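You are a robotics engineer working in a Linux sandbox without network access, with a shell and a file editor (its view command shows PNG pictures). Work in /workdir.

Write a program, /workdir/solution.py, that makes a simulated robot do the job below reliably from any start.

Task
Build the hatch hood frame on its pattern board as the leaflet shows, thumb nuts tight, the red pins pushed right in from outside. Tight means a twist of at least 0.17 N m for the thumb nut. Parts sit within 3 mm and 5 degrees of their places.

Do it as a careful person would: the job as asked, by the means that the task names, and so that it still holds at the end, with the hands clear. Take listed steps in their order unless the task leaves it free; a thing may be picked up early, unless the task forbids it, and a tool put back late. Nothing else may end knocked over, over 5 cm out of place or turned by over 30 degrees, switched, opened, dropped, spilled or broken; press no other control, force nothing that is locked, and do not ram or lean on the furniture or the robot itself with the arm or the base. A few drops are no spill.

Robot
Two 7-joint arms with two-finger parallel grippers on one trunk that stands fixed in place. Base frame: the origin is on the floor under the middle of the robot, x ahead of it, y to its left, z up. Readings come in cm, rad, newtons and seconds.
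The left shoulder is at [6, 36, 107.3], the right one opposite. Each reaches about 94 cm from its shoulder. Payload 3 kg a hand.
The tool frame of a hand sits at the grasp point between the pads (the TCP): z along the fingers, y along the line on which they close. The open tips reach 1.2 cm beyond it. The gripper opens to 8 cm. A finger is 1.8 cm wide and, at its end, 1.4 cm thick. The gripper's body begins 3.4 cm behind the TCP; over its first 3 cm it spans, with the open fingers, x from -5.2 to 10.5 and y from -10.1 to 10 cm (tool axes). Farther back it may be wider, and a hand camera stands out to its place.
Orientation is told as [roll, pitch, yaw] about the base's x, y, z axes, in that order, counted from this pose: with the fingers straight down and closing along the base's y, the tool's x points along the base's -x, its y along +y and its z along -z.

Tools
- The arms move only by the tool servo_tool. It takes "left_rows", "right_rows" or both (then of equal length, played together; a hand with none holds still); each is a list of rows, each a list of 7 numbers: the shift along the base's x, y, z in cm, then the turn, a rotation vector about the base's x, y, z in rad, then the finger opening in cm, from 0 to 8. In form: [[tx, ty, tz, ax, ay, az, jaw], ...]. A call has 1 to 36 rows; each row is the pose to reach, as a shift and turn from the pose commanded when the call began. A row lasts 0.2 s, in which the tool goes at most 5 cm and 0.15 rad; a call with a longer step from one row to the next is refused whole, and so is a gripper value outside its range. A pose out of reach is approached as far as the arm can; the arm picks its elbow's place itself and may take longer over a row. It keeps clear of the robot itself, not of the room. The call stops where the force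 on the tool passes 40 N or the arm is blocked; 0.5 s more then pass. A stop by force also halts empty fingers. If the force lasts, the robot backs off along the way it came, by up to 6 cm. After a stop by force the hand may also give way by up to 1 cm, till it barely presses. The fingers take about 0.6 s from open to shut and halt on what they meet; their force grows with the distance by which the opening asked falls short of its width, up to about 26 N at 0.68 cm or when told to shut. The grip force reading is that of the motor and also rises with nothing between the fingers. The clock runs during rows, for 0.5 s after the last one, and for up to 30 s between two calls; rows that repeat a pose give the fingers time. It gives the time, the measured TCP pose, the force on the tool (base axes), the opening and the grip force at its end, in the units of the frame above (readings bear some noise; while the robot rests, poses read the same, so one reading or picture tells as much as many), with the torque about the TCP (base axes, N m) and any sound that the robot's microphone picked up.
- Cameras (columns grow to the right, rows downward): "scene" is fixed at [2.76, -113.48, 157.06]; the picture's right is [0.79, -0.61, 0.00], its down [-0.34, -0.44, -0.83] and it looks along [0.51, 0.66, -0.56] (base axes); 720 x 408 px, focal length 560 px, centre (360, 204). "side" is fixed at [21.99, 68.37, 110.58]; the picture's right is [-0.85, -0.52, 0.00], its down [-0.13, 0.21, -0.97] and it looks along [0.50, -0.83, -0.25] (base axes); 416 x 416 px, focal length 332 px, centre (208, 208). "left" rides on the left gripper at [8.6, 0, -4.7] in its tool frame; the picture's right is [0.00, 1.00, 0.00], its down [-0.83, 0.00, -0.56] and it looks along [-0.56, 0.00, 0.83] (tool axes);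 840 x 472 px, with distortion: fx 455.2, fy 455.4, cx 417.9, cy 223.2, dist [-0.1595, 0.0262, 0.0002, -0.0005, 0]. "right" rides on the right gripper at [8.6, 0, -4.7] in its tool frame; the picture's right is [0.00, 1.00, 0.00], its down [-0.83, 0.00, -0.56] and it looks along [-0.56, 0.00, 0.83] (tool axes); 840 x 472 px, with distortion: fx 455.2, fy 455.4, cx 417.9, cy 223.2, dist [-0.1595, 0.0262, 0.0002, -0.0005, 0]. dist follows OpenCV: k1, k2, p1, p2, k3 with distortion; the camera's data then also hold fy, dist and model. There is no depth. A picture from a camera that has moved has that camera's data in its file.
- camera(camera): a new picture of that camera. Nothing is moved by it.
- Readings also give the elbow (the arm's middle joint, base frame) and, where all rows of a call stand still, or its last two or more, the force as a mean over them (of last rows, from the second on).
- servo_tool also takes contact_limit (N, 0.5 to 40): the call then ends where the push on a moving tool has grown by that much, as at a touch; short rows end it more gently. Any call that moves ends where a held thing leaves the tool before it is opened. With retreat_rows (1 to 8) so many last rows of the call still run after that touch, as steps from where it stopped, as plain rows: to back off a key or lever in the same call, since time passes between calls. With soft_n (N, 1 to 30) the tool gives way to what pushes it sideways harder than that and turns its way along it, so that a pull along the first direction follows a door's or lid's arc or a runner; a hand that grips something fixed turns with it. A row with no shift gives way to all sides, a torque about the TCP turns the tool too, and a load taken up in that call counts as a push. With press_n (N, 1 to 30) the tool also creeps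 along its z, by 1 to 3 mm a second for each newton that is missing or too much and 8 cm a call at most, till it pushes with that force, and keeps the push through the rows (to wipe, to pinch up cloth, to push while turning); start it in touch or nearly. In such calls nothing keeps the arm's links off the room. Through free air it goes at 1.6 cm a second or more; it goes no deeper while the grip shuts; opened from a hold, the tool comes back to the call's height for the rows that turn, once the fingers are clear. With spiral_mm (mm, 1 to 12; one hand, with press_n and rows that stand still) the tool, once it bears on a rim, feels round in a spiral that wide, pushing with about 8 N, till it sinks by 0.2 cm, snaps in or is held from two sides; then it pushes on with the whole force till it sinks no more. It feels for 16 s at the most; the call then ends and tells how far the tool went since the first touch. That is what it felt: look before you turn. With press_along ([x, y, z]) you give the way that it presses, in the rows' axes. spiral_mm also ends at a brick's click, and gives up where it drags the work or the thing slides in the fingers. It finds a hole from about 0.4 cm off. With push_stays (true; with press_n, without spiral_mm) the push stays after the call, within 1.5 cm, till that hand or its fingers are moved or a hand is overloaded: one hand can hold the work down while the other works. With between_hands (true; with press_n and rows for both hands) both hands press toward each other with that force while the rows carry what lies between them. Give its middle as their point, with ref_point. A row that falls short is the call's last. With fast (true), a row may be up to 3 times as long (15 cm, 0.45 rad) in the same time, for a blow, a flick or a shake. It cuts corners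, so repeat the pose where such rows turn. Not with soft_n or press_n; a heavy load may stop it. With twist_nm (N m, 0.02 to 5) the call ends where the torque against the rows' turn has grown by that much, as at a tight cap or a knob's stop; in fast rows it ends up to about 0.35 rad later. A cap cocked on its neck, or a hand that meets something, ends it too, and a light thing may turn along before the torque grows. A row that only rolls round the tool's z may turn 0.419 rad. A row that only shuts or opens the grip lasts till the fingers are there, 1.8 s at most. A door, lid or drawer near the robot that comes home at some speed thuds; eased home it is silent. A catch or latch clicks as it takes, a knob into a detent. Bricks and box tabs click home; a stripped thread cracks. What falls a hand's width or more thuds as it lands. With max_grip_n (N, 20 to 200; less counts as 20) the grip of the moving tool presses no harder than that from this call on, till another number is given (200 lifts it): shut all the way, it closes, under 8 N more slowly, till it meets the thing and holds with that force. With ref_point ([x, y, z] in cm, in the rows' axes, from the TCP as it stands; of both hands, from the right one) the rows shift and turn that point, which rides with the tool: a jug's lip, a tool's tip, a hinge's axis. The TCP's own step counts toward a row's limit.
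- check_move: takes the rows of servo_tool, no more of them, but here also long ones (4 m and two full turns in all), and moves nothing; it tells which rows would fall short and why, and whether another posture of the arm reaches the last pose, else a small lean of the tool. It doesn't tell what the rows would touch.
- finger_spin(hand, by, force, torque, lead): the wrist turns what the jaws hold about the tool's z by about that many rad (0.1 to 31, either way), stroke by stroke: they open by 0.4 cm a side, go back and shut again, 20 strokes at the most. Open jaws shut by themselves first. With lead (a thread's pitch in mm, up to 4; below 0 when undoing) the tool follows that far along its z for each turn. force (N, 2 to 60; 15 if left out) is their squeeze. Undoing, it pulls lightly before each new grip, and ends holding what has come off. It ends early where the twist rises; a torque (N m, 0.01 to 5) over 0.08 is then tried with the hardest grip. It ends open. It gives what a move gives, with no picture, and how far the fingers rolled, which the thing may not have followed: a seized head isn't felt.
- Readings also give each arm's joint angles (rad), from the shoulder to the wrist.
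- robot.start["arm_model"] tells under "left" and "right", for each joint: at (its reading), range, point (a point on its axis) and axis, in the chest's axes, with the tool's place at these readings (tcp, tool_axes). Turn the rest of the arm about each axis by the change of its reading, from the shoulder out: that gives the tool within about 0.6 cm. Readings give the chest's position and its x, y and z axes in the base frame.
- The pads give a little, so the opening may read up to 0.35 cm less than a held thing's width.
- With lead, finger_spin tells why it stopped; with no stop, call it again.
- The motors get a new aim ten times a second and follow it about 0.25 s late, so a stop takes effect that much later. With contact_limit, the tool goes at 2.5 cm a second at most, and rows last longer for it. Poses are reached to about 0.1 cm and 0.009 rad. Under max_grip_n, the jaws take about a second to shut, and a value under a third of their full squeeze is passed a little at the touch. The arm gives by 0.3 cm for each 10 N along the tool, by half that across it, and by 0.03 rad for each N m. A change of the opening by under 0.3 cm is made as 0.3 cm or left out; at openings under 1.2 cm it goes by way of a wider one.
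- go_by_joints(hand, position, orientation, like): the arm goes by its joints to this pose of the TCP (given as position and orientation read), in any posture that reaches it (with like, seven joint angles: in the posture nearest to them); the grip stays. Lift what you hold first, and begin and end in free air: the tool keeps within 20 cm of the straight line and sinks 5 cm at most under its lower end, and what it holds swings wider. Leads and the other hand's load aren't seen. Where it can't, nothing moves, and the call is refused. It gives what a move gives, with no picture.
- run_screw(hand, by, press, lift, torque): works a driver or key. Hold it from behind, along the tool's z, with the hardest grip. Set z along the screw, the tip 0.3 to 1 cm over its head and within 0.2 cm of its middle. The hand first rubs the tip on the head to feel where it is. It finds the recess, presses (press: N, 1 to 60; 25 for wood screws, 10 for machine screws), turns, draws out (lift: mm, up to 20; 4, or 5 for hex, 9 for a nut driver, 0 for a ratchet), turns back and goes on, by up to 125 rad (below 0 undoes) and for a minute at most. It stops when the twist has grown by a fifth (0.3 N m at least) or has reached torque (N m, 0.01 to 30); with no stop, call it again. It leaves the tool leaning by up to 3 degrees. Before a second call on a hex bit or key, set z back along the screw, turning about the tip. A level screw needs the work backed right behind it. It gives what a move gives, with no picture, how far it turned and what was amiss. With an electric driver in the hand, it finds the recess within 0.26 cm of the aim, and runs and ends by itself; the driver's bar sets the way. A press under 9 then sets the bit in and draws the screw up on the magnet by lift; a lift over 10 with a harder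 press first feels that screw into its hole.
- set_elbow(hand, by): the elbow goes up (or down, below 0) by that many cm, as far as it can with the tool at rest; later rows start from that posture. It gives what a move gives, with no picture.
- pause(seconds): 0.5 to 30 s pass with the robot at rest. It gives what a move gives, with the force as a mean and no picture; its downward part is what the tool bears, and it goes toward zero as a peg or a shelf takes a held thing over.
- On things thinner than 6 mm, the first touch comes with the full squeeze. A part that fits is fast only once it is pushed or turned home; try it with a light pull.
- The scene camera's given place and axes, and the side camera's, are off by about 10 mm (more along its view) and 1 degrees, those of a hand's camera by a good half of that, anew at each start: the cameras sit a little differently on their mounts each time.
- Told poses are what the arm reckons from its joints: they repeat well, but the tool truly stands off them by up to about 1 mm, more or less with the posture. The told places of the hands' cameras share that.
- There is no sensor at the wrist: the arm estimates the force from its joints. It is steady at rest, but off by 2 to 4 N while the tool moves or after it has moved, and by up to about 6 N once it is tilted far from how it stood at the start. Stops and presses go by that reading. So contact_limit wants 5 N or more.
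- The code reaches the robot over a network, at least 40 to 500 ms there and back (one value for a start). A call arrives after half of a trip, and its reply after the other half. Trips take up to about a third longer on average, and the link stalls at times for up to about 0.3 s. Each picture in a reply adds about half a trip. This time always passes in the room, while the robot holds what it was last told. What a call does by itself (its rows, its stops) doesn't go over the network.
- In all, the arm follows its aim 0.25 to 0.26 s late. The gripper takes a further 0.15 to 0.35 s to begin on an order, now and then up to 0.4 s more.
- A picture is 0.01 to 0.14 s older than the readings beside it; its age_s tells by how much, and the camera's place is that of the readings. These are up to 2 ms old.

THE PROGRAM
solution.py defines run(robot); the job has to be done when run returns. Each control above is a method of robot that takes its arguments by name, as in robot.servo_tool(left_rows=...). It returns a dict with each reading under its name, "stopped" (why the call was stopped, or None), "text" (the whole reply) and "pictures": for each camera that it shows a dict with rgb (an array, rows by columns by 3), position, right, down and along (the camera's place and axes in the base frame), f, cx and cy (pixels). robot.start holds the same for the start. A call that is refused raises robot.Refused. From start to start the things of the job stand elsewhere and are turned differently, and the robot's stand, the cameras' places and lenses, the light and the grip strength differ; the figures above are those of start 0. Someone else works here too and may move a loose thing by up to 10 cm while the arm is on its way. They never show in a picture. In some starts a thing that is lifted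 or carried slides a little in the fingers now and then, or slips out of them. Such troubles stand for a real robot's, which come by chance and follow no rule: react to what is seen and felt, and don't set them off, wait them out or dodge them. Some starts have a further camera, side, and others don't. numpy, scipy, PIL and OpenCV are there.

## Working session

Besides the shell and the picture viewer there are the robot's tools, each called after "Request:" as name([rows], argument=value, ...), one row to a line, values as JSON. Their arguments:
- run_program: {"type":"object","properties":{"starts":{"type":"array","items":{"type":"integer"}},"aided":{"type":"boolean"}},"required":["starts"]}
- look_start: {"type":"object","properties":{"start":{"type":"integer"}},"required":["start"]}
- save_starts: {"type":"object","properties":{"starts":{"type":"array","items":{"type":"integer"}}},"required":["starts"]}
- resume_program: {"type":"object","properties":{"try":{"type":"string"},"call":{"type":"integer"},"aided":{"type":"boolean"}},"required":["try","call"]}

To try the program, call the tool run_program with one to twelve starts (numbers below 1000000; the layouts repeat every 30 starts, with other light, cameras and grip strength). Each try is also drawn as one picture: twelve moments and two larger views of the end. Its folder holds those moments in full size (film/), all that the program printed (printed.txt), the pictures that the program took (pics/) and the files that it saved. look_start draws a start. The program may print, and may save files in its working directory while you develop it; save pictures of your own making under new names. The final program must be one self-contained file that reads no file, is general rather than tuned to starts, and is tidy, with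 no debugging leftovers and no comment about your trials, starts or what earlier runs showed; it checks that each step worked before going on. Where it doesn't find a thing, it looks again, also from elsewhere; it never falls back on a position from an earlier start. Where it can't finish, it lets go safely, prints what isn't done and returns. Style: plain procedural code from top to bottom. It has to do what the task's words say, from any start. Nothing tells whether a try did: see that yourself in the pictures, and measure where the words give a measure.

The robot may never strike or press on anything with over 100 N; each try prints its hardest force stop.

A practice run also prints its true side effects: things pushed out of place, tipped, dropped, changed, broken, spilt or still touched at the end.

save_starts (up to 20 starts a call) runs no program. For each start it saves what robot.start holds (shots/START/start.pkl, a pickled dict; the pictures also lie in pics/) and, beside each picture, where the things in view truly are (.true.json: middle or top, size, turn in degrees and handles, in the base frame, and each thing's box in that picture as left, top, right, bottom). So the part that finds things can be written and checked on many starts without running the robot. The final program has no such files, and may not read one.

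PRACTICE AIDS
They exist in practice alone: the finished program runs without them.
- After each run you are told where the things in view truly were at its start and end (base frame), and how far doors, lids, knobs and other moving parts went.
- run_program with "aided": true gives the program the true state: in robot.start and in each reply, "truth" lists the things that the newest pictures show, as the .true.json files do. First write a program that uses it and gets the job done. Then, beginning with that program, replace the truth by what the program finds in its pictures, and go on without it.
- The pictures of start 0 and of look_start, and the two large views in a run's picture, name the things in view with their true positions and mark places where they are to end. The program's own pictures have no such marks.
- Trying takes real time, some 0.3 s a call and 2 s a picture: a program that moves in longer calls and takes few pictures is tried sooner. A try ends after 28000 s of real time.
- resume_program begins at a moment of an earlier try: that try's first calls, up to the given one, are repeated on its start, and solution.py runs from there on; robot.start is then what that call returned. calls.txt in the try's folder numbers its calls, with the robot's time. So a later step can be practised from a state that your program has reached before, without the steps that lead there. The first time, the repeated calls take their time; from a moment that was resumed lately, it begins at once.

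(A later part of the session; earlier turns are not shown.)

```bash
cd /workdir && cat src/5_looking.py src/6_planning.py
```

```text
# ---------------------------------------------------------------- looking

def view_from(hand, picture):
    view = make_view(picture)
    view["hand"], view["eye"] = hand, view["told"] @ rig["camera_error"][hand]
    own, other = (robot_solids(h, tool(h), float(reading(h, "finger_gap"))) for h in (hand, OTHER[hand]))
    view["arms"] = own[:7] + other
    rig["view"][hand] = view
    return view


def look(hand):
    """A new view. The camera's told place is finer than the pose readings, so it also gives the hand's pose."""
    view = view_from(hand, command("camera", camera=hand)["pictures"][hand])
    offsets = rig["camera_offsets"][hand]
    offset = inv(read_pose(hand) @ CAMERA) @ view["told"]
    offsets.append(np.r_[offset[:3, 3], turn_between(np.eye(4), offset)])
    mean = np.mean(offsets[:12], axis=0)
    view["tool"] = view["told"] @ inv(CAMERA @ rigid(mean[:3], mean[3:]))
    rig["pose"][hand] = between_poses(tool(hand), view["tool"], 0.5)
    return view


def viewpoint(target, reach, yaw=0.0, lean=(0, 0, 0)):
    """The pose in which a hand's camera has the target in the middle of its picture, from that far."""
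    pose = hand_pose((0, 0, 0), yaw, lean)
    return shifted(pose, np.asarray(target) - transform(pose @ CAMERA, reach * Z))


def calibrate(views, guess):
    """Finds the board, and how each hand's camera truly sits, from views of the board."""
    for spread in ([0.8, 0.8, 0.8, 0.025], [0.3, 0.3, 0.3, 0.01], [0.1, 0.1, 0.1, 0.004]):
        def split(x):
            errors = {hand: rig["camera_error"][hand] @ rigid(x[4 + 6 * k:7 + 6 * k], x[7 + 6 * k:10 + 6 * k])
                      for k, hand in enumerate(HANDS)}
            return guess @ flat(*x[:4]), errors

        def place(x):
            pose, errors = split(x)
            return [view["eye"] @ inv(view["told"] @ errors[view["hand"]]) @ pose for view in views]

        camera_spread = 2 * ([spread[0]] * 3 + [spread[3] / 2] * 3)
        values, quality, _ = fit(SHAPES["board"], views, place, spread + camera_spread)
        guess, rig["camera_error"] = split(values)
        for view in views:
            view["eye"] = view["told"] @ rig["camera_error"][view["hand"]]
    return guess, quality


PAINTED = {"pad": [(x, y, 0.8) for x in (-11, -3, 0, 3, 11) for y in (-1, 1)],
           "batten": [(x, y, 0.8) for x in (-9, -5, 0, 5, 9) for y in (-0.4, 0.4)],
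           "nut": [(0.6 * sx, 0.6 * sy, 1.5) for sx, sy in CORNERS],
           "pin": [(x, y, 0) for x in (-2.0, -1.5) for y in (-0.3, 0.3)],
           "mount": [(x, y, PLATE_THICKNESS) for x in (-0.8, 1.2) for y in (-0.8, 0.8)],
           "weight": [(1.9 * sx, 1.9 * sy, 1.4) for sx, sy in CORNERS]}
HOLES = {"pad": [(s * STUD_X, 0, PAD_THICKNESS) for s in SIGNS], "batten": [(s * 11, 0, 1.05) for s in SIGNS],
         "mount": [(x, 0, PLATE_THICKNESS) for x in (0, 2.5)]}
COLOURS = {"pad": lambda r, g, b: (r > 1.25 * g) & (r < 2.3 * g) & (g > b),
           "batten": lambda r, g, b: (g > 140) & (b > 0.7 * r),
           "nut": lambda r, g, b: (g < 95) & (r < 1.4 * g),
           "pin": lambda r, g, b: (r > 1.8 * g) & (b > 0.75 * g),
           "weight": lambda r, g, b: (r > 1.8 * g) & (b > 0.75 * g),
           "mount": lambda r, g, b: (r < 1.5 * g) & (g < 1.3 * r) & (r < 1.7 * b)}


def solids_near(pose, *left_out):
    """The solids of the things that may hide something at this pose."""
    return [(thing["pose"] @ at, half, is_round) for thing in things
            if thing["kind"] not in ("board", "leaflet", "unseen") and not any(thing is one for one in left_out)
            and distance(thing["pose"], pose) < (40 if thing["kind"] == "bow" else 20)
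            for at, half, is_round in SHAPES[thing["kind"]]["solids"]]


def colour_share(kind, views, pose, blockers):
    """The share of a few spots on a part that have its colour, times the share of its holes that look dark."""
    def colours(view, spots, cover=()):
        spots = transform(pose, spots)
        seen = transform(inv(view["eye"]), spots)
        free = in_picture(view, seen) & ~hidden(spots, view["eye"][:3, 3], [*view["arms"], *blockers, *cover], 0.05)
        return sample(smoothed(view), project(view, seen)[None])[0][free]

    if kind not in PAINTED:
        return 1.0
    painted, dark, own = [], [], placed(pose @ rigid(-0.1 * Z), SHAPES[kind])["solids"]
    for view in views:
        painted += list(COLOURS[kind](*colours(view, PAINTED[kind]).T))
        for centre in HOLES.get(kind, ()) if pose[2, 2] > 0.9 else ():
            spots = colours(view, np.add(centre, [(0, 0, 0), (0, 0.7, 0), (0, -0.7, 0)]), own).mean(1)
            dark += [spots[0] < 0.8 * spots[1:].min()] if len(spots) == 3 else []
    return np.mean(painted or 0) * np.mean(dark + [True])


def nearest_views(views, pose, count):
    """The views that show a place best."""
    def rank(view):
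        seen = transform(inv(view["eye"]), pose[:3, 3])
        covered = hidden(pose[None, :3, 3], view["eye"][:3, 3], view["arms"], 0.5)[0]
        return norm(seen) * (1 if in_picture(view, seen, 25) and not covered else 3)
    return sorted(views, key=rank)[:count]


def resting_spread(kind):
    """How well the pose of a part that lies flat is known before it is measured."""
    return np.array([0.2, 0.2, 0.05, 0, 0, {"nut": 0, "pin": 0.06, "mount": 0.05}.get(kind, 0.015)])


def rested(kind, pose):
    """The pose, set exactly on the bench or the board if it is nearly there."""
    bottom = pose[2, 3] - PIN_RADIUS * (kind == "pin")
    drop = min((level - bottom for level in (bench["top"], bench["board"][2, 3])), key=abs)
    return shifted(pose, drop * Z) if abs(drop) < 0.35 else pose


def candidates(kind, views, area, level, count, *left_out):
    """Places where a part of this kind may rest on a level, each with its quality, the best first."""
    yaws = {"nut": [0.0], "weight": [0.0], "pad": np.arange(-pi / 2, pi / 2, 0.02), "batten": np.arange(-pi / 2, pi / 2, 0.02),
            "rack": np.arange(-0.5, 0.5, 0.02)}.get(kind, np.arange(-pi, pi, 0.1))
    found = []
    for pose, _ in search(SHAPES[kind], views, area, level + PIN_RADIUS * (kind == "pin"), yaws, count):
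        blockers, best = solids_near(pose, *left_out), nearest_views(views, pose, 4)
        if colour_share(kind, best, pose, blockers) > 0.1:
            pose, quality, seen = fit_pose(SHAPES[kind], best, pose, resting_spread(kind), blockers)
            found.append((quality * colour_share(kind, best, pose, blockers) * min(1, seen / 60), rested(kind, pose)))
    return sorted(found, key=lambda entry: -entry[0])


def tilts(rolls, pitches):
    return [rigid(turn=pitch * Y) @ rigid(turn=roll * X) for roll in rolls for pitch in pitches]


# How a part that has fallen may lie: its tilts, and the yaws that are tried with each.
TUMBLES = {"pad": (tilts((0, 0.3, -0.3, pi / 2, 2.95), np.arange(-6, 7) * 0.045), np.arange(0, 2 * pi, 0.04)),
           "batten": (tilts((0, 0.4, -0.4, pi / 2), np.arange(0, 1.1, 0.04)), np.arange(0, 2 * pi, 0.04)),
           "mount": (tilts((0, 0.35, -0.35, 1.4, -1.4, 1.75, -1.75, pi), np.arange(-5, 6) * 0.12) + tilts([0], [1.65]), np.arange(0, 2 * pi, 0.12)),
           "nut": (tilts([0], (0, 0.3, 1.07, 1.3, 1.57, 2.85, pi)), np.arange(0, 2 * pi, 0.25)),
           "pin": (tilts([0], np.arange(-7, 8) * 0.2), np.arange(0, 2 * pi, 0.15)),
           "bow": (tilts(np.arange(-2, 3) * 0.08, (0, 0.1, 0.2, *np.arange(0.3, 1.9, 0.1))), np.arange(0, 2 * pi, 0.06))}


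def without_known(view, part):
    """The view with the edges of all other things blanked, and with those things hiding what is behind them."""
    mask, others = np.ones(view["image"].shape[:2], np.float32), [thing for thing in things if thing is not part]
    for thing in others:
        to_camera = inv(view["eye"]) @ thing["pose"]
        points, tangents = outline(SHAPES[thing["kind"]], inv(to_camera)[:3, 3])
        ends = np.stack([transform(to_camera, points + s * 0.2 * tangents) for s in SIGNS], 1)
        cv2.polylines(mask, np.rint(project(view, ends[in_picture(view, ends, -20).all(1)])).astype(np.int32), False, 0, 6)
    solids = [solid for thing in others for solid in placed(thing["pose"], SHAPES[thing["kind"]])["solids"]]
    return {**view, "open": mask, "arms": view["arms"] + grown(solids, -0.35)}


def middle_of(kind, pose):
    return transform(pose, CLOUDS[kind].mean(0))


def level_axes(pose, about):
    """Axes that lie along those of the base at this point, in the frame of the pose."""
    return inv(pose) @ rigid(about)


def tumbled_candidates(part, views, area):
    """Poses in which a fallen part may lie, each with its quality, the best first."""
    kind, views = part["kind"], [without_known(view, part) for view in views]
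    levels = [(bench["top"], bench["top"] + 4.2)] + [(bench["top"] + 18.5, bench["top"] + 21)] * (kind == "batten")
    peaks = [peak for level in levels for peak in search_tilted(SHAPES[kind], views, area, level, *TUMBLES[kind], 4.5 if kind == "bow" else 7)]
    turn, tried, found = 0.5 / norm(CLOUDS[kind] - CLOUDS[kind].mean(0), axis=1).max(), [], []
    for score, pose in sorted(peaks, key=lambda peak: -peak[0])[:120]:
        points = transform(pose, CLOUDS[kind][::25])
        if len(found) < 10 and all(norm(points.mean(0) - other.mean(0)) > 0.7 or abs(points - other)[:, 2].max() > 0.7 for other in tried):
            tried.append(points)
            best = nearest_views(views, rigid(points.mean(0)), 4)
            if colour_share(kind, best, pose, []) > 0.1:
                for spread in (0.25, 0.08):
                    pose, quality, seen = fit_pose(SHAPES[kind], best, pose, spread * np.array([1, 1, 1, 2 * turn, 2 * turn, 2 * turn]), (), level_axes(pose, points.mean(0)))
                note("  cand", score, quality, seen, colour_share(kind, best, pose, []), p6(pose))
                found.append((quality * colour_share(kind, best, pose, []) * min(1, seen / 100), pose))
    return sorted(found, key=lambda entry: -entry[0])


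# ---------------------------------------------------------------- choosing grips
# A grip holds the hand's pose in the part's frame, the width between the fingers, a cost, and its
# use: to "fit" the part under the hand's own camera, to fit it "watched" by the other hand's
# camera, only to "shift" it to a better place, or only to "drag" it there.

def grip(point, width, use, yaw, pitch, roll=0.0, cost=0.0, tips=True, play=1.2):
    """With tips, the point gives the height of the lower corner of the finger tips."""
    pose = flat(*point, yaw) @ rigid(turn=roll * X) @ rigid(turn=pitch * Y) @ FINGERS_DOWN
    if tips:
        pose = shifted(pose, (1.2 * np.cos(pitch) + 0.9 * abs(np.sin(pitch))) * Z - 0.6 * pose[:3, 2] * (1, 1, 0))
    cost += 2 * (pitch ** 2 + roll ** 2) + 1.5 * (use == "watched") + 1.5 * max(0.0, 1.2 - play)
    return {"pose": pose, "width": width, "opening": width + play, "use": use, "cost": cost}


def grips_for(kind):
    pitches, found = np.arange(-6, 7) / 10, []
    for yaw, toward_camera in ((0.0, -1), (pi, 1)):
        if kind == "pad":
            found += [grip((toward_camera * x, 0, 0.2), 3.6, "fit" if 0 <= x <= 2.5 and pitch > -0.45 else "shift", yaw, pitch, cost=0.2 * abs(x), play=play)
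                      for x in (0, 2.5, -3, 5, -5) for pitch in pitches[::2] for play in (1.2, 0.6)]
            found += [grip((s * 8.3, 0, PAD_THICKNESS + 0.1), 0.5, "drag", yaw + askew, pitch, cost=1.0)
                      for s in SIGNS for askew in np.arange(2, 9) * pi / 10 for pitch in (-0.55, -0.42, -0.3, 0, 0.3)]
        if kind == "batten":
            found += [grip((toward_camera * x, 0, 0.2), 2.0, "fit" if 4 <= x <= 6 and pitch > -0.35 else "shift", yaw, pitch, cost=0.2 * abs(x - 4.5), play=play)
                      for x in (4.5, 6, 0, -4.5, 9, -9) for pitch in pitches[::2] for play in (1.2, 0.6)]
            found += [grip((s * 11.8, 0, 0.2), 2.0 + 1.5 * abs(askew), "drag", yaw + askew, pitch, cost=1.0 + abs(askew))
                      for s in SIGNS for askew in (0, 0.4, -0.4) for pitch in (-0.5, 0, 0.4, 0.7)]
        if kind == "mount":
            found += [grip((FORK_OFFSET, 0, 0.9), 2 * FORK_HALF_WIDTH, "fit" if yaw == 0 and pitch > -0.45 else "watched", yaw, pitch)
                      for pitch in np.arange(-5, 10) / 10]
            found += [grip((FORK_OFFSET, 0, 1.3), 2.72, "shift", yaw + pi / 2, pitch, cost=0.5) for pitch in np.arange(-5, 10) / 10]
            found += [grip((x, 0, z), width, "drag", yaw + askew, pitch, cost=1.0 + abs(askew)) for pitch in (0.45, 0.6, 0.75, 0.9)
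                      for x, z, width, askew in [(-0.3, 0.1, 2.8 + abs(a), a) for a in (0, 0.35, -0.35)] + [(FORK_OFFSET, 1.3, 3.1, a) for a in (0.4, 0.8, 1.2, -0.4, -0.8, -1.2)]]
            found += [grip((FORK_OFFSET + s * 1.9, 0, 0.8), 2.72, "drag", yaw + pi / 2, pitch, cost=2.0, play=5.0) for s in SIGNS for pitch in (0.6, 0.7, 0.8)]
        if kind == "pin":
            found += [grip((-1.75, 0, 0.12 - PIN_RADIUS), 2 * PIN_RADIUS, "fit" if yaw and pitch > 0 else "shift", yaw, pitch)
                      for pitch in np.arange(-3, 8) / 10]
            found += [grip((-0.09, 0, 0.12 - PIN_RADIUS), 4.93, "shift", yaw + pi / 2, pitch, cost=1.5, play=0.8) for pitch in pitches[2::2]]
        if kind == "bow":
            found += [grip((0, y, BOW_HEIGHT), 2.18, "watched", yaw + pi / 2, pitch, roll, 0.2 * abs(y), tips=False)
                      for y in (0, 2.75, -2.75) for pitch in (0, 0.15, -0.15, 0.3) for roll in np.arange(-5, 6) / 10
                      if y or abs(roll) < 0.25]
    if kind == "nut":
        found = [grip((0, 0, 1.9), 2.35, "fit", yaw, pitch, cost=8 * abs(pitch), tips=False)
                 for yaw in np.arange(16) * pi / 8 for pitch in (0, 0.25, -0.25, 0.35, -0.35)]
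    return found


GRIPS = {kind: grips_for(kind) for kind in ("pad", "mount", "nut", "bow", "pin", "batten")}


def backed_off(pose, by=4.5):
    return pose @ rigid(-by * Z)


def strain(hand, pose, opening, points, way):
    """What it costs to have the open hand at this pose and to shift it by way; infinite if that can't be done."""
    if not (reachable(hand, pose) and reachable(hand, shifted(pose, way)) and reachable(hand, backed_off(pose))):
        return np.inf
    least = np.inf
    for other in (pose, shifted(pose, way), backed_off(pose)):
        least = min(least, room(hand, other, opening, points))
        if least < 0:
            return np.inf
    _, wrist, span, _, bend = posture(hand, pose)
    return max(0.0, 0.8 - least) + 0.01 * span + 0.12 * max(0.0, span - 68) ** 2 + max(0.0, 0.3 - bend) + wrist[2, 1] ** 2 / 2 + 0.3 * crampedness(hand, pose)


def usable_grips(kind, place, pairs, surroundings):
    """The cost of each of these pairs of hand and grip number that is possible with the part at this place."""
    points = np.vstack([surroundings, transform(place["pose"], CLOUDS[kind])])
    grips = GRIPS[kind]
    costs = {(hand, k): grips[k]["cost"] / 2 + strain(hand, place["pose"] @ grips[k]["pose"], grips[k]["opening"], points, place["way"])
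             for hand, k in pairs}
    return {pair: cost for pair, cost in costs.items() if cost < np.inf}


def first_usable(kind, place, pairs, surroundings):
    """As usable_grips, but goes through the pairs only until some are possible."""
    for k in range(0, min(len(pairs), 60), 10):
        costs = usable_grips(kind, place, pairs[k:k + 10], surroundings)
        if costs:
            return costs
    return {}


def lies_free(kind, pose, points, margin):
    """Whether a part at this pose keeps the margin from all that stands higher than its bottom."""
    solids = placed(pose, SHAPES[kind])["solids"]
    return gap(solids, points[points[:, 2] > lowest(solids) + 0.25]) > margin


def plan(part, goals, stops=()):
    """The possible moves of a part: to one of the goals, or with stops to one from which a goal can be reached.

    A goal or stop holds a pose and the way from there to where the part is free. A move holds
    the cost, the part, the hand, the grip and the goal or stop.
    """
    kind, grips = part["kind"], GRIPS[part["kind"]]
    points = clouds(part)
    pairs = list(itertools.product(HANDS, range(len(grips))))
    fitting = [pair for pair in pairs if grips[pair[1]]["use"] in ("fit", "watched")]
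    taking = usable_grips(kind, {"pose": part["pose"], "way": 3 * Z}, pairs if stops else fitting, points)
    options = []
    if not stops:
        options = [(taking[pair] + cost, pair, goal) for goal in goals for pair, cost in usable_grips(kind, goal, taking, points).items()]
    elif taking:
        ending = {}
        for goal in goals:
            for pair, cost in usable_grips(kind, goal, fitting, points).items():
                ending[pair] = min(cost, ending.get(pair, np.inf))
        lifting = sorted((pair for pair in pairs if grips[pair[1]]["use"] != "drag"), key=lambda pair: grips[pair[1]]["cost"])
        for stop in stops:
            if lies_free(kind, stop["pose"], points, 0.8):
                slides = abs(stop["pose"][2, 3] - part["pose"][2, 3]) < 0.5 and norm(turn_between(part["pose"], stop["pose"])) < 0.5 and all(
                    lies_free(kind, between_poses(part["pose"], stop["pose"], t), points, 0.3) for t in (0.3, 0.5, 0.7))
                movers = [pair for pair in sorted(taking, key=taking.get) if slides or grips[pair[1]]["use"] != "drag"]
                arriving = first_usable(kind, stop, movers, points)
                leaving = first_usable(kind, stop, sorted(ending, key=ending.get) if arriving else [], points)
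                if arriving and not leaving and not any(pair in taking for pair in lifting):
                    leaving = first_usable(kind, stop, lifting, points)
                onward = min([cost + ending.get(pair, 20) for pair, cost in leaving.items()], default=np.inf)
                options += [(2 + taking[pair] + cost + onward, pair, stop) for pair, cost in arriving.items() if leaving]
    return [(cost, part, hand, grips[k], goal) for cost, (hand, k), goal in options]


def has_way(part, hand, grip, goal):
    """Whether the hand can get to the part, and on from there to the goal."""
    start, load = part["pose"] @ grip["pose"], placed(inv(grip["pose"]), SHAPES[part["kind"]])["solids"]
    if route(hand, parking_pose(hand), backed_off(start), grip["opening"], clouds(), fussy=False) is None:
        return False
    end = within_reach(hand, shifted(goal["pose"] @ grip["pose"], goal["way"] + 1.5 * Z))
    return grip["use"] == "drag" or route(hand, shifted(start, 2.3 * Z), end, grip["width"], clouds(part), load, fussy=False) is not None


def resting_places(part):
    """Places where a part can be put down to be taken anew: near where it lies, on the board and beside it."""
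    kind, on_board = part["kind"], [(-2, y, 0) for y in (0, 4)]
    if kind in ("pad", "batten"):
        beside, yaws = [(x, y) for x in (-4, 0, 4) for y in (22, -24, -30)], [0, pi]
    else:
        beside, yaws = [(-18.5, y) for y in (-18, -6, 4, 14, 23)] + [(-6, -26), (-14, -40)], np.arange(1 if kind == "nut" else 8) * pi / 4
    middle = {"mount": 2.7 * X, "pin": -PIN_RADIUS * Z}.get(kind, 0 * X)
    poses = [bench["board"] @ flat(*spot, yaw) @ rigid(-middle) for spot in on_board + [(x, y, -BOARD_THICKNESS) for x, y in beside] for yaw in yaws]
    if lowest(placed(part["pose"], SHAPES[kind])["solids"]) < bench["top"] + 0.5:
        nearby = [shifted(part["pose"], (x, y, 0)) for x in (-9, -5, 0) for y in (-7.5, -5, -2.5, 0, 3, 6) if x or y]
        poses += [pose for pose in nearby if on_bench(transform(pose, CLOUDS[kind]))]
    return [{"pose": pose, "way": 2 * Z} for pose in poses]


def on_bench(points):
    """Whether the points lie within the part of the bench's top that the kit has been seen to cover."""
    return (points[:, :2] > bench["covered"][0]).all() and (points[:, :2] < bench["covered"][1]).all()
```

```bash
cd /workdir && cat src/7_survey.py src/8_handling.py
```

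```text
# ---------------------------------------------------------------- finding things

KIT = {"weight": 1, "pad": 2, "batten": 3, "mount": 4, "pin": 4, "nut": 4}
LEAST_QUALITY = {"board": 0.35, "rack": 0.3, "weight": 0.2, "bow": 0.25, "pad": 0.22, "batten": 0.35, "mount": 0.3, "pin": 0.25, "nut": 0.18}


def add_thing(kind, pose, built=False):
    things.append({"kind": kind, "pose": pose, "built": built})


def observe(hand, spots, reaches, earlier=(), steep=1.0, *left_out):
    """A view of the spots, from a free place that sees them well and otherwise than the earlier views, or None."""
    spots = np.atleast_2d(spots)
    target, points = spots.mean(0), obstacles(hand)
    blockers = solids_near(rigid(target), *left_out) + robot_solids(OTHER[hand], tool(OTHER[hand]), rig["opening"][OTHER[hand]])
    present_yaw, options = yaw_and_lean(hand, tool(hand))[0], []
    for reach, yaw, tilt in itertools.product(reaches, np.arange(-8, 8) * pi / 8, (-0.5, -0.25, 0.0, 0.25, 0.45)):
        pose = viewpoint(target, reach, yaw, transform(flat(0, 0, 0, yaw), tilt * Y))
        if reachable(hand, pose, 1.0):
            eye = pose @ CAMERA
            alike = max([eye[:3, 2] @ unit(target - view["eye"][:3, 3]) for view in earlier], default=0)
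            options.append((0.05 * reach + tilt ** 2 + 8 * posture(hand, pose)[1][2, 1] ** 2 + 2 * steep * eye[2, 2] + 2.5 * max(0, alike) ** 3
                            + 0.1 * abs(yaw_and_lean(hand, pose)[0] - present_yaw) + 0.5 * crampedness(hand, pose), pose))
    rated = []
    for cost, pose in sorted(options, key=lambda option: option[0]):
        if (len(rated) < 4 or cost < sorted(entry[0] for entry in rated)[3]) and room(hand, pose, 8.0, points) > 1.2:
            eye = pose @ CAMERA
            covered = hidden(spots, eye[:3, 3], blockers + robot_solids(hand, pose, 8.0)[:6], 0.3)
            share = np.mean(in_picture(rig["view"][hand], transform(inv(eye), spots), 30) & ~covered)
            rated += [(cost + 4 * (1 - share), pose)] if share > 0.3 else []
    for _, pose in sorted(rated, key=lambda option: option[0])[:4]:
        if route(hand, tool(hand), pose, 8.0, points, fussy=False) is not None:
            rig["opening"][hand] = 8.0
            travel(hand, pose)
            return look(hand)
    return None


def nearer_hand(point):
    return min(HANDS, key=lambda hand: norm(point - SHOULDERS[hand]))


def find_board():
    """Looks over the bench from high up. Returns the board's rough pose and the view that shows it."""
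    for y in (-14, -32, 4):
        move("right", viewpoint((75, y, 75), 38, 0, 0.3 * Y), step=3.5)
        view = look("right")
        _, pose = max(((score, pose) for height in (72, 73.5, 75, 76.5, 78) for pose, score in
                       search(SHAPES["board"], [view], ((60, 95), (y - 26, y + 26)), height, np.arange(-0.3, 0.31, 0.02), 1, 3)),
                      key=lambda entry: entry[0])
        pose, quality, _ = fit_pose(SHAPES["board"], [view], pose, [0.5, 0.5, 0.8, 0.015, 0.015, 0.02])
        if quality > LEAST_QUALITY["board"]:
            return flat(*pose[:3, 3], yaw_of(pose)), view
    raise Trouble("the pattern board was not found")


def set_bench(board):
    """Starts the list of things with the board, the leaflet that leans behind it, and the room beside it that is yet unseen."""
    bench.update(board=board, top=board[2, 3] - BOARD_THICKNESS)
    things.clear()
    add_thing("board", board, built=True)
    add_thing("leaflet", board @ flat(14.2, 0, -0.9))
    add_thing("unseen", board)


def bench_area(middle=None, size=None):
    """The part of the bench that is searched: all of it, or a square about a point."""
    x, y, _ = bench["board"][:3, 3]
    whole = np.array([(x - 27, x + 31), (y - 54, y + 48)])
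    if middle is None:
        return whole
    return np.clip(np.add.outer(middle[:2], (-size, size)), whole[:, :1], whole[:, 1:])


def add_rack(views):
    quality, rack = candidates("rack", views, bench_area(), bench["top"], 3)[0]
    note("rack", quality, p6(rack))
    if quality < LEAST_QUALITY["rack"]:
        raise Trouble("the rack with the bows was not found")
    things[:] = [thing for thing in things if thing["kind"] != "unseen"]
    add_thing("rack", rack)
    for s in SIGNS:
        add_thing("bow", rack @ flat(0, s * 3.6, 0.8, pi / 2))


def overlaps(kind, pose, *left_out):
    """Whether a part at this pose would be inside another thing."""
    solids = placed(pose, SHAPES[kind])["solids"]
    return any(gap(solids, transform(thing["pose"], CLOUDS[thing["kind"]])) < -0.25 or thing["kind"] == kind and distance(thing["pose"], pose) < 1
               for thing in things if not any(thing is one for one in left_out))


def add_loose_parts(views):
    for kind, number in KIT.items():
        for quality, pose in candidates(kind, views, bench_area(), bench["top"], 3 * number + 2):
            known = sum(thing["kind"] == kind for thing in things)
            if known < number and quality > LEAST_QUALITY[kind] and not overlaps(kind, pose):
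                add_thing(kind, pose)
    bench["covered"] = clouds()[:, :2].min(0), clouds()[:, :2].max(0)
    return [kind for kind, number in KIT.items() if kind != "weight" and sum(thing["kind"] == kind for thing in things) < number]


def views_over(hand, spots):
    """Views of these places on the bench, which are given from the middle of the board."""
    return [view for x, y in spots if (view := observe(hand, transform(bench["board"], (x, y, -1)), (25, 31, 37, 42)))]


def survey():
    """Finds the board, the true places of both cameras, and all parts."""
    high = max(108.0, *(tool(hand)[2, 3] for hand in HANDS))
    for hand in HANDS:
        move(hand, shifted(tool(hand), (high - tool(hand)[2, 3]) * Z))
    move("left", hand_pose((66, 12, high)), hand_pose((60, 58, high)), step=3.5)
    board, view = find_board()
    set_bench(board)
    views = [view]
    for hand, side in zip(HANDS, (-1, 1)):
        for spot in ((-5, 4 * side, 0), (-6, 2 * side, 0), (-4, 6 * side, 0), (-7, 0, 0), (-6, 5 * side, 0)):
            own = [view for view in views if view["hand"] == hand]
            views += filter(None, [observe(hand, transform(board, spot), (20, 26), own, 0.3)])
        if hand == "right":
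            park(hand)
    board, quality = calibrate(views, board)
    note("calibrate", quality)
    if quality < LEAST_QUALITY["board"]:
        raise Trouble("the board could not be measured")
    set_bench(board)
    views += views_over("left", [(-6, 38), (2, 38)])
    add_rack(views)
    views += views_over("left", [(6, 22), (-2, 22), (-16, 26), (-17, 8)])
    park("left")
    views += views_over("right", [(-16, -8), (-16, -24), (-15, -40), (4, -40), (14, -34), (4, -25)])
    if add_loose_parts(views):
        views += look_over_bench()
        missing = add_loose_parts(views)
        if missing:
            raise Trouble(f"not all parts were found: {', '.join(missing)}")


def look_over_bench():
    """Views of all the bench, each from the hand on that side."""
    views = []
    for hand, ys in zip(HANDS, ((-42, -28, -12), (4, 20, 32))):
        park(OTHER[hand])
        views += views_over(hand, [(x, y) for y in ys for x in (-18, -4, 10)])
    return views


def find_again(part):
    """Looks for a part that is not where it was thought to be: first near there, from several sides, and then everywhere."""
    kind, spot, views = part["kind"], part["pose"][:3, 3] * (1, 1, 0) + bench["top"] * Z, []
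    hand = nearer_hand(spot)
    park(OTHER[hand])
    for size in (14, 22, None):
        if size:
            for _ in range(2):
                views += filter(None, [observe(hand, [spot + 0.4 * size * np.array([sx, sy, 0]) for sx, sy in CORNERS], (25, 31, 37, 42), views)])
        else:
            views += look_over_bench()
        area = bench_area(spot, size + norm(CLOUDS[kind], axis=1).max() / 2) if size else bench_area()
        found = [entry for level in (bench["top"], bench["board"][2, 3]) for entry in candidates(kind, views, area, level, 6, part)]
        for quality, pose in sorted(found, key=lambda entry: -entry[0]):
            note("found", kind, quality, p6(pose))
            if quality > LEAST_QUALITY[kind] and not overlaps(kind, pose, part):
                part["pose"] = pose
                return
    raise Trouble(f"a {kind} was lost")


# ---------------------------------------------------------------- taking and fitting parts

def anchor(view, about):
    """Corrects the place of a view's camera by where it sees the board and what is built on it."""
    hand, built = view["hand"], [thing for thing in things if thing["built"]]
    body = join(*[placed(thing["pose"], SHAPES[thing["kind"]]) for thing in built])
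    body["edges"] = body["edges"][norm(body["edges"][:, :3] - about, axis=1) < 19]
    blockers = grown(solids_near(rigid(about), *built), 0.4)
    seen, quality, count = fit_pose(body, [view], rigid(rig["drift"][hand]), [0.1, 0.1, 0.1, 0.004, 0.004, 0.004], blockers, rigid(about))
    note("anchor", hand, quality, count, transform(seen, about) - about, turn_between(np.eye(4), seen))
    if quality < 0.25:
        seen = rigid(rig["drift"][hand])
    rig["drift"][hand] = transform(seen, about) - about
    view["eye"] = inv(seen) @ view["eye"]
    return view


def measure(part, views, axes, spread, wide_spread):
    """Refines the pose of a part, if the views show it there. A pose farther off has to fit clearly better."""
    kind, blockers = part["kind"], solids_near(part["pose"], part)
    near, far = (fit_pose(SHAPES[kind], views, part["pose"], s, blockers, axes) for s in (spread, wide_spread))
    pose, quality, count = far if far[1] > near[1] + 0.06 and far[2] > 0.5 * near[2] else near
    note("measure", kind, quality, count, p6(inv(part["pose"]) @ pose), "near %.2f far %.2f" % (near[1], far[1]), "colour %.2f" % colour_share(kind, views, pose, blockers))
    if quality < LEAST_QUALITY[kind] or count < 20:
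        return False
    part["pose"] = pose
    return True


def measure_resting(part, hand, grip):
    spread = resting_spread(part["kind"])
    if not measure(part, [look(hand)], rigid(grip["pose"][:3, 3]), spread, spread * (4, 4, 1, 1, 1, 4)):
        raise Trouble(f"the {part['kind']} is not where it was")


def misfit(part, pose):
    """The shift and turn that take a part to the pose, without the turn about its own axis that a round part is free to have."""
    shift, free = pose[:3, 3] - part["pose"][:3, 3], {"nut": 2, "pin": 0}.get(part["kind"])
    return shift, turn_between(part["pose"], pose) if free is None else cross(part["pose"][:3, free], pose[:3, free])


def holding(hand, grip):
    width = float(reading(hand, "finger_gap"))
    return width > 0.3 if grip["use"] == "drag" else -0.45 < width - grip["width"] < 0.3


def let_go(hand, grip):
    """Opens the fingers and draws them back."""
    part, rig["held"][hand] = rig["held"][hand], None
    if part:
        part["pose"] = tool(hand) @ part["in_hand"]
    set_fingers(hand, grip["opening"])
    move(hand, backed_off(tool(hand)), step=1.5)


def feel_toward(hand, target, force, step=0.5):
    """Moves until the hand meets something that pushes back, and eases off. Returns how far it stayed short of the target."""
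    start, length, reached = tool(hand), max(distance(tool(hand), target), 0.01), 0.0
    while True:
        stopped = move(hand, target, step=step, contact_limit=force)
        before, reached = reached, (read_pose(hand) - start)[:3, 3] @ unit((target - start)[:3, 3])
        there = between_poses(start, target, reached / length)
        rig["pose"][hand] = there if stopped else target
        note("feel", bool(stopped), length - reached, reading(hand, "wrist_force"))
        if not stopped or reached < before + 0.1:
            break
    if not stopped and length - reached > 0.2:
        move(hand, there)
    return length - reached


def take(part, hand, grip):
    kind = part["kind"]
    rig["opening"][hand] = grip["opening"]
    travel(hand, backed_off(part["pose"] @ grip["pose"]))
    expected = part["pose"]
    measure_resting(part, hand, grip)
    target = part["pose"] @ grip["pose"]
    if distance(target, expected @ grip["pose"]) > 0.5 and strain(hand, target, grip["opening"], obstacles(hand), 2 * Z) == np.inf:
        raise Trouble(f"the {kind} has moved")
    move(hand, backed_off(target, 3.5))
    if feel_toward(hand, target, 12, 1.0) > 0.3:
        move(hand, backed_off(target))
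        raise Trouble(f"something is in the way to the {kind}")
    set_fingers(hand, 0.0)
    note("shut", reading(hand, "finger_gap"), reading(hand, "grasp_force"), reading(hand, "wrist_force"))
    if not holding(hand, grip):
        let_go(hand, grip)
        raise Trouble(f"the fingers missed the {kind}")
    part["in_hand"], part["taken_from"], rig["held"][hand] = inv(grip["pose"]), part["pose"], part
    if grip["use"] != "drag" and (move(hand, shifted(target, 2.3 * Z), step=1.0) or not holding(hand, grip)):
        raise Trouble(f"the {kind} did not come up")


def put_down(part, hand, grip, pose):
    """Drags or carries the held part to a resting place."""
    target = pose @ inv(part["in_hand"])
    if grip["use"] == "drag":
        feel_toward(hand, target, 15)
    else:
        travel(hand, shifted(target, 2.3 * Z))
        feel_toward(hand, shifted(target, -0.2 * Z), 8)
    let_go(hand, grip)


MATING_SPOTS = {"bow": [(x, s * STUD_Y, z) for s in SIGNS for x in (-1, 1) for z in (0, 1.5, -2, -3.5)],
                "mount": [(x, y, z) for x in (-1, 1, 3) for y in (-1, 1) for z in (PLATE_THICKNESS, -2)]}


def measure_held(part, hand, grip, first):
    """Finds where the held part is against the assembly, by the hand's own camera or by that of the other hand."""
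    kind, viewer = part["kind"], OTHER[hand] if grip["use"] == "watched" else hand
    part["pose"], views = tool(hand) @ part["in_hand"], []
    if first and viewer != hand:
        for _ in range(2):
            views += filter(None, [observe(viewer, transform(part["pose"], MATING_SPOTS[kind]), (16, 22, 28, 34), views, -0.3, part)])
    views = [anchor(view, part["pose"][:3, 3]) for view in views or [look(viewer)]]
    size = 0.2 if first else 0.07
    spread = [size] * 3 + ([size / 12] * 3 if kind == "bow" else [0.02, 0.04, 0.02])
    if not holding(hand, grip) or not measure(part, views, inv(part["in_hand"]), spread, [0.5, size, 0.5, spread[3], 0.12, spread[5]]):
        raise Trouble(f"the {kind} has slipped")
    part["in_hand"] = inv(tool(hand)) @ part["pose"]


def align(part, hand, grip, target, way):
    """Corrects and looks until the held part is at the target. Each correction ends along the way in, which takes up the arm's play."""
    extent = {"pad": STUD_X, "batten": 11, "bow": STUD_Y}.get(part["kind"], 3)
    for attempt in range(6):
        shift, turn = misfit(part, target)
        note("align", shift, turn)
        if norm(cross(shift, unit(way))) + extent * abs(turn @ unit(way)) < 0.05 + 0.01 * attempt and norm(turn) < 0.02 and norm(shift) < 0.15:
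            return
        aim = shifted(turned(tool(hand), turn, part["pose"][:3, 3]), shift)
        if not reachable(hand, shifted(aim, -way), -0.4) or room(hand, shifted(aim, -way), grip["width"], obstacles(hand, part)) < -0.35:
            raise Trouble(f"the {part['kind']} can't be fitted as it is held")
        move(hand, shifted(aim, 0.4 * unit(way)), aim, step=0.6)
        measure_held(part, hand, grip, False)


def push_home(hand, kind, inward, depth, searching):
    """Pushes the held part in by this depth, feeling round for the hole if asked to. Returns how much of it is left."""
    start = tool(hand)
    left = feel_toward(hand, shifted(start, (depth + 0.15) * inward), 10, 0.4) - 0.15
    if left > 0.3 and searching:
        play(hand, [tool(hand)] * 3, press_n=10, spiral_mm=3, press_along=inward.tolist())
        rig["pose"][hand] = read_pose(hand)
        left = depth - (tool(hand) - start)[:3, 3] @ inward
        note("spiral", left, rig["readings"]["text"].split("\n")[-2:])
    if kind == "pin" and left < 1.5:
        left = feel_toward(hand, shifted(tool(hand), (left + 1.0) * inward), 30, 0.2) - 1.0
    note("pushed", left)
    return left


def fit_in(part, hand, grip, goal):
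    """Takes the held part to its goal, puts it in and lets go."""
    kind, way = part["kind"], goal["way"]
    hover = shifted(goal["pose"], way)
    if "aside" in goal:
        travel(hand, within_reach(hand, shifted(hover, goal["aside"]) @ inv(part["in_hand"])))
        measure_held(part, hand, grip, True)
    travel(hand, within_reach(hand, shifted(hover, 1.5 * Z) @ inv(part["in_hand"])))
    measure_held(part, hand, grip, True)
    for attempt in range(4):
        align(part, hand, grip, hover, way)
        start = tool(hand)
        if push_home(hand, kind, -unit(way), -misfit(part, goal["pose"])[0] @ unit(way), attempt > 0) < 0.3 and holding(hand, grip):
            let_go(hand, grip)
            return
        move(hand, shifted(tool(hand), (start - tool(hand))[:3, 3] @ unit(way) * unit(way)), step=0.6)
        measure_held(part, hand, grip, False)
    raise Trouble(f"the {kind} did not go in")


# ---------------------------------------------------------------- thumb nuts

def strokes(nut):
    """The longest clockwise sweep round the nut that a hand can make, leaning no more than it has to. Returns the hand and its poses."""
    points = clouds(nut)
    options = []
    for hand, pitch in itertools.product(HANDS, (0, 0.25, -0.25, 0.35, -0.35, 0.45, -0.45)):
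        sweep = []
        for yaw in np.arange(2 * pi, -2 * pi, -0.13):
            pose = rigid(nut["pose"][:3, 3]) @ grip((0, 0, 2.35), 0, "fit", yaw, pitch, tips=False)["pose"]
            if reachable(hand, pose, 0.3) and abs(posture(hand, pose)[1][2, 1]) < 0.45 and room(hand, pose, 3.1, points) > 0.05:
                sweep = sweep[-23 if pitch else -36:] + [pose]
                options.append((len(sweep) * (1 if pitch else 2) - 8 * abs(pitch) - 0.05 * posture(hand, pose)[2], hand, sweep))
            else:
                sweep = []
    return max(options, key=lambda option: option[0])[1:]


def swing(hand, poses):
    """Turns the hand through the poses of a sweep, and faster where it only has to roll."""
    if poses[0][2, 2] < -0.999:
        return play(hand, poses[::3] + poses[-1:] * 2, fast=True)
    return play(hand, poses)


def tighten(nut):
    """Turns a nut stroke by stroke until the hardest grip slips over its lobes, which takes about twice the twist asked for."""
    hand, sweep = strokes(nut)
    note("strokes", hand, len(sweep), *yaw_and_lean(hand, sweep[0]), *yaw_and_lean(hand, sweep[-1]))
    middle, slips = len(sweep) // 2, 0
    park(OTHER[hand])
    rig["opening"][hand] = 3.1
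    travel(hand, backed_off(sweep[middle]))
    anchor(look(hand), nut["pose"][:3, 3])
    sweep = [shifted(pose, rig["drift"][hand]) for pose in sweep]
    if feel_toward(hand, sweep[middle], 12, 1.0) > 0.3:
        move(hand, backed_off(sweep[middle]))
        raise Trouble("the fingers did not get round the nut")
    swing(hand, sweep[middle::-1])
    for _ in range(int(70 / (0.13 * len(sweep)))):
        poses, gaps, twists = sweep[:9] if slips else sweep, [], []
        set_fingers(hand, 0.0)
        for phase in (poses[:-4], poses[-4:-2], poses[-2:]):
            swing(hand, phase)
            gaps.append(float(reading(hand, "finger_gap")))
            twists.append(float(reading(hand, "ft_torque")[2]))
        note("stroke", gaps, twists, reading(hand, "wrist_force"))
        set_fingers(hand, 3.1)
        slips = slips + 1 if np.ptp(gaps) > 0.05 else 0
        if slips == 2:
            break
        swing(hand, poses[::-1])
    move(hand, backed_off(tool(hand)))
    if slips < 2 or max(twists) < 0.17:
        raise Trouble("the nut did not come tight")
    return hand
```

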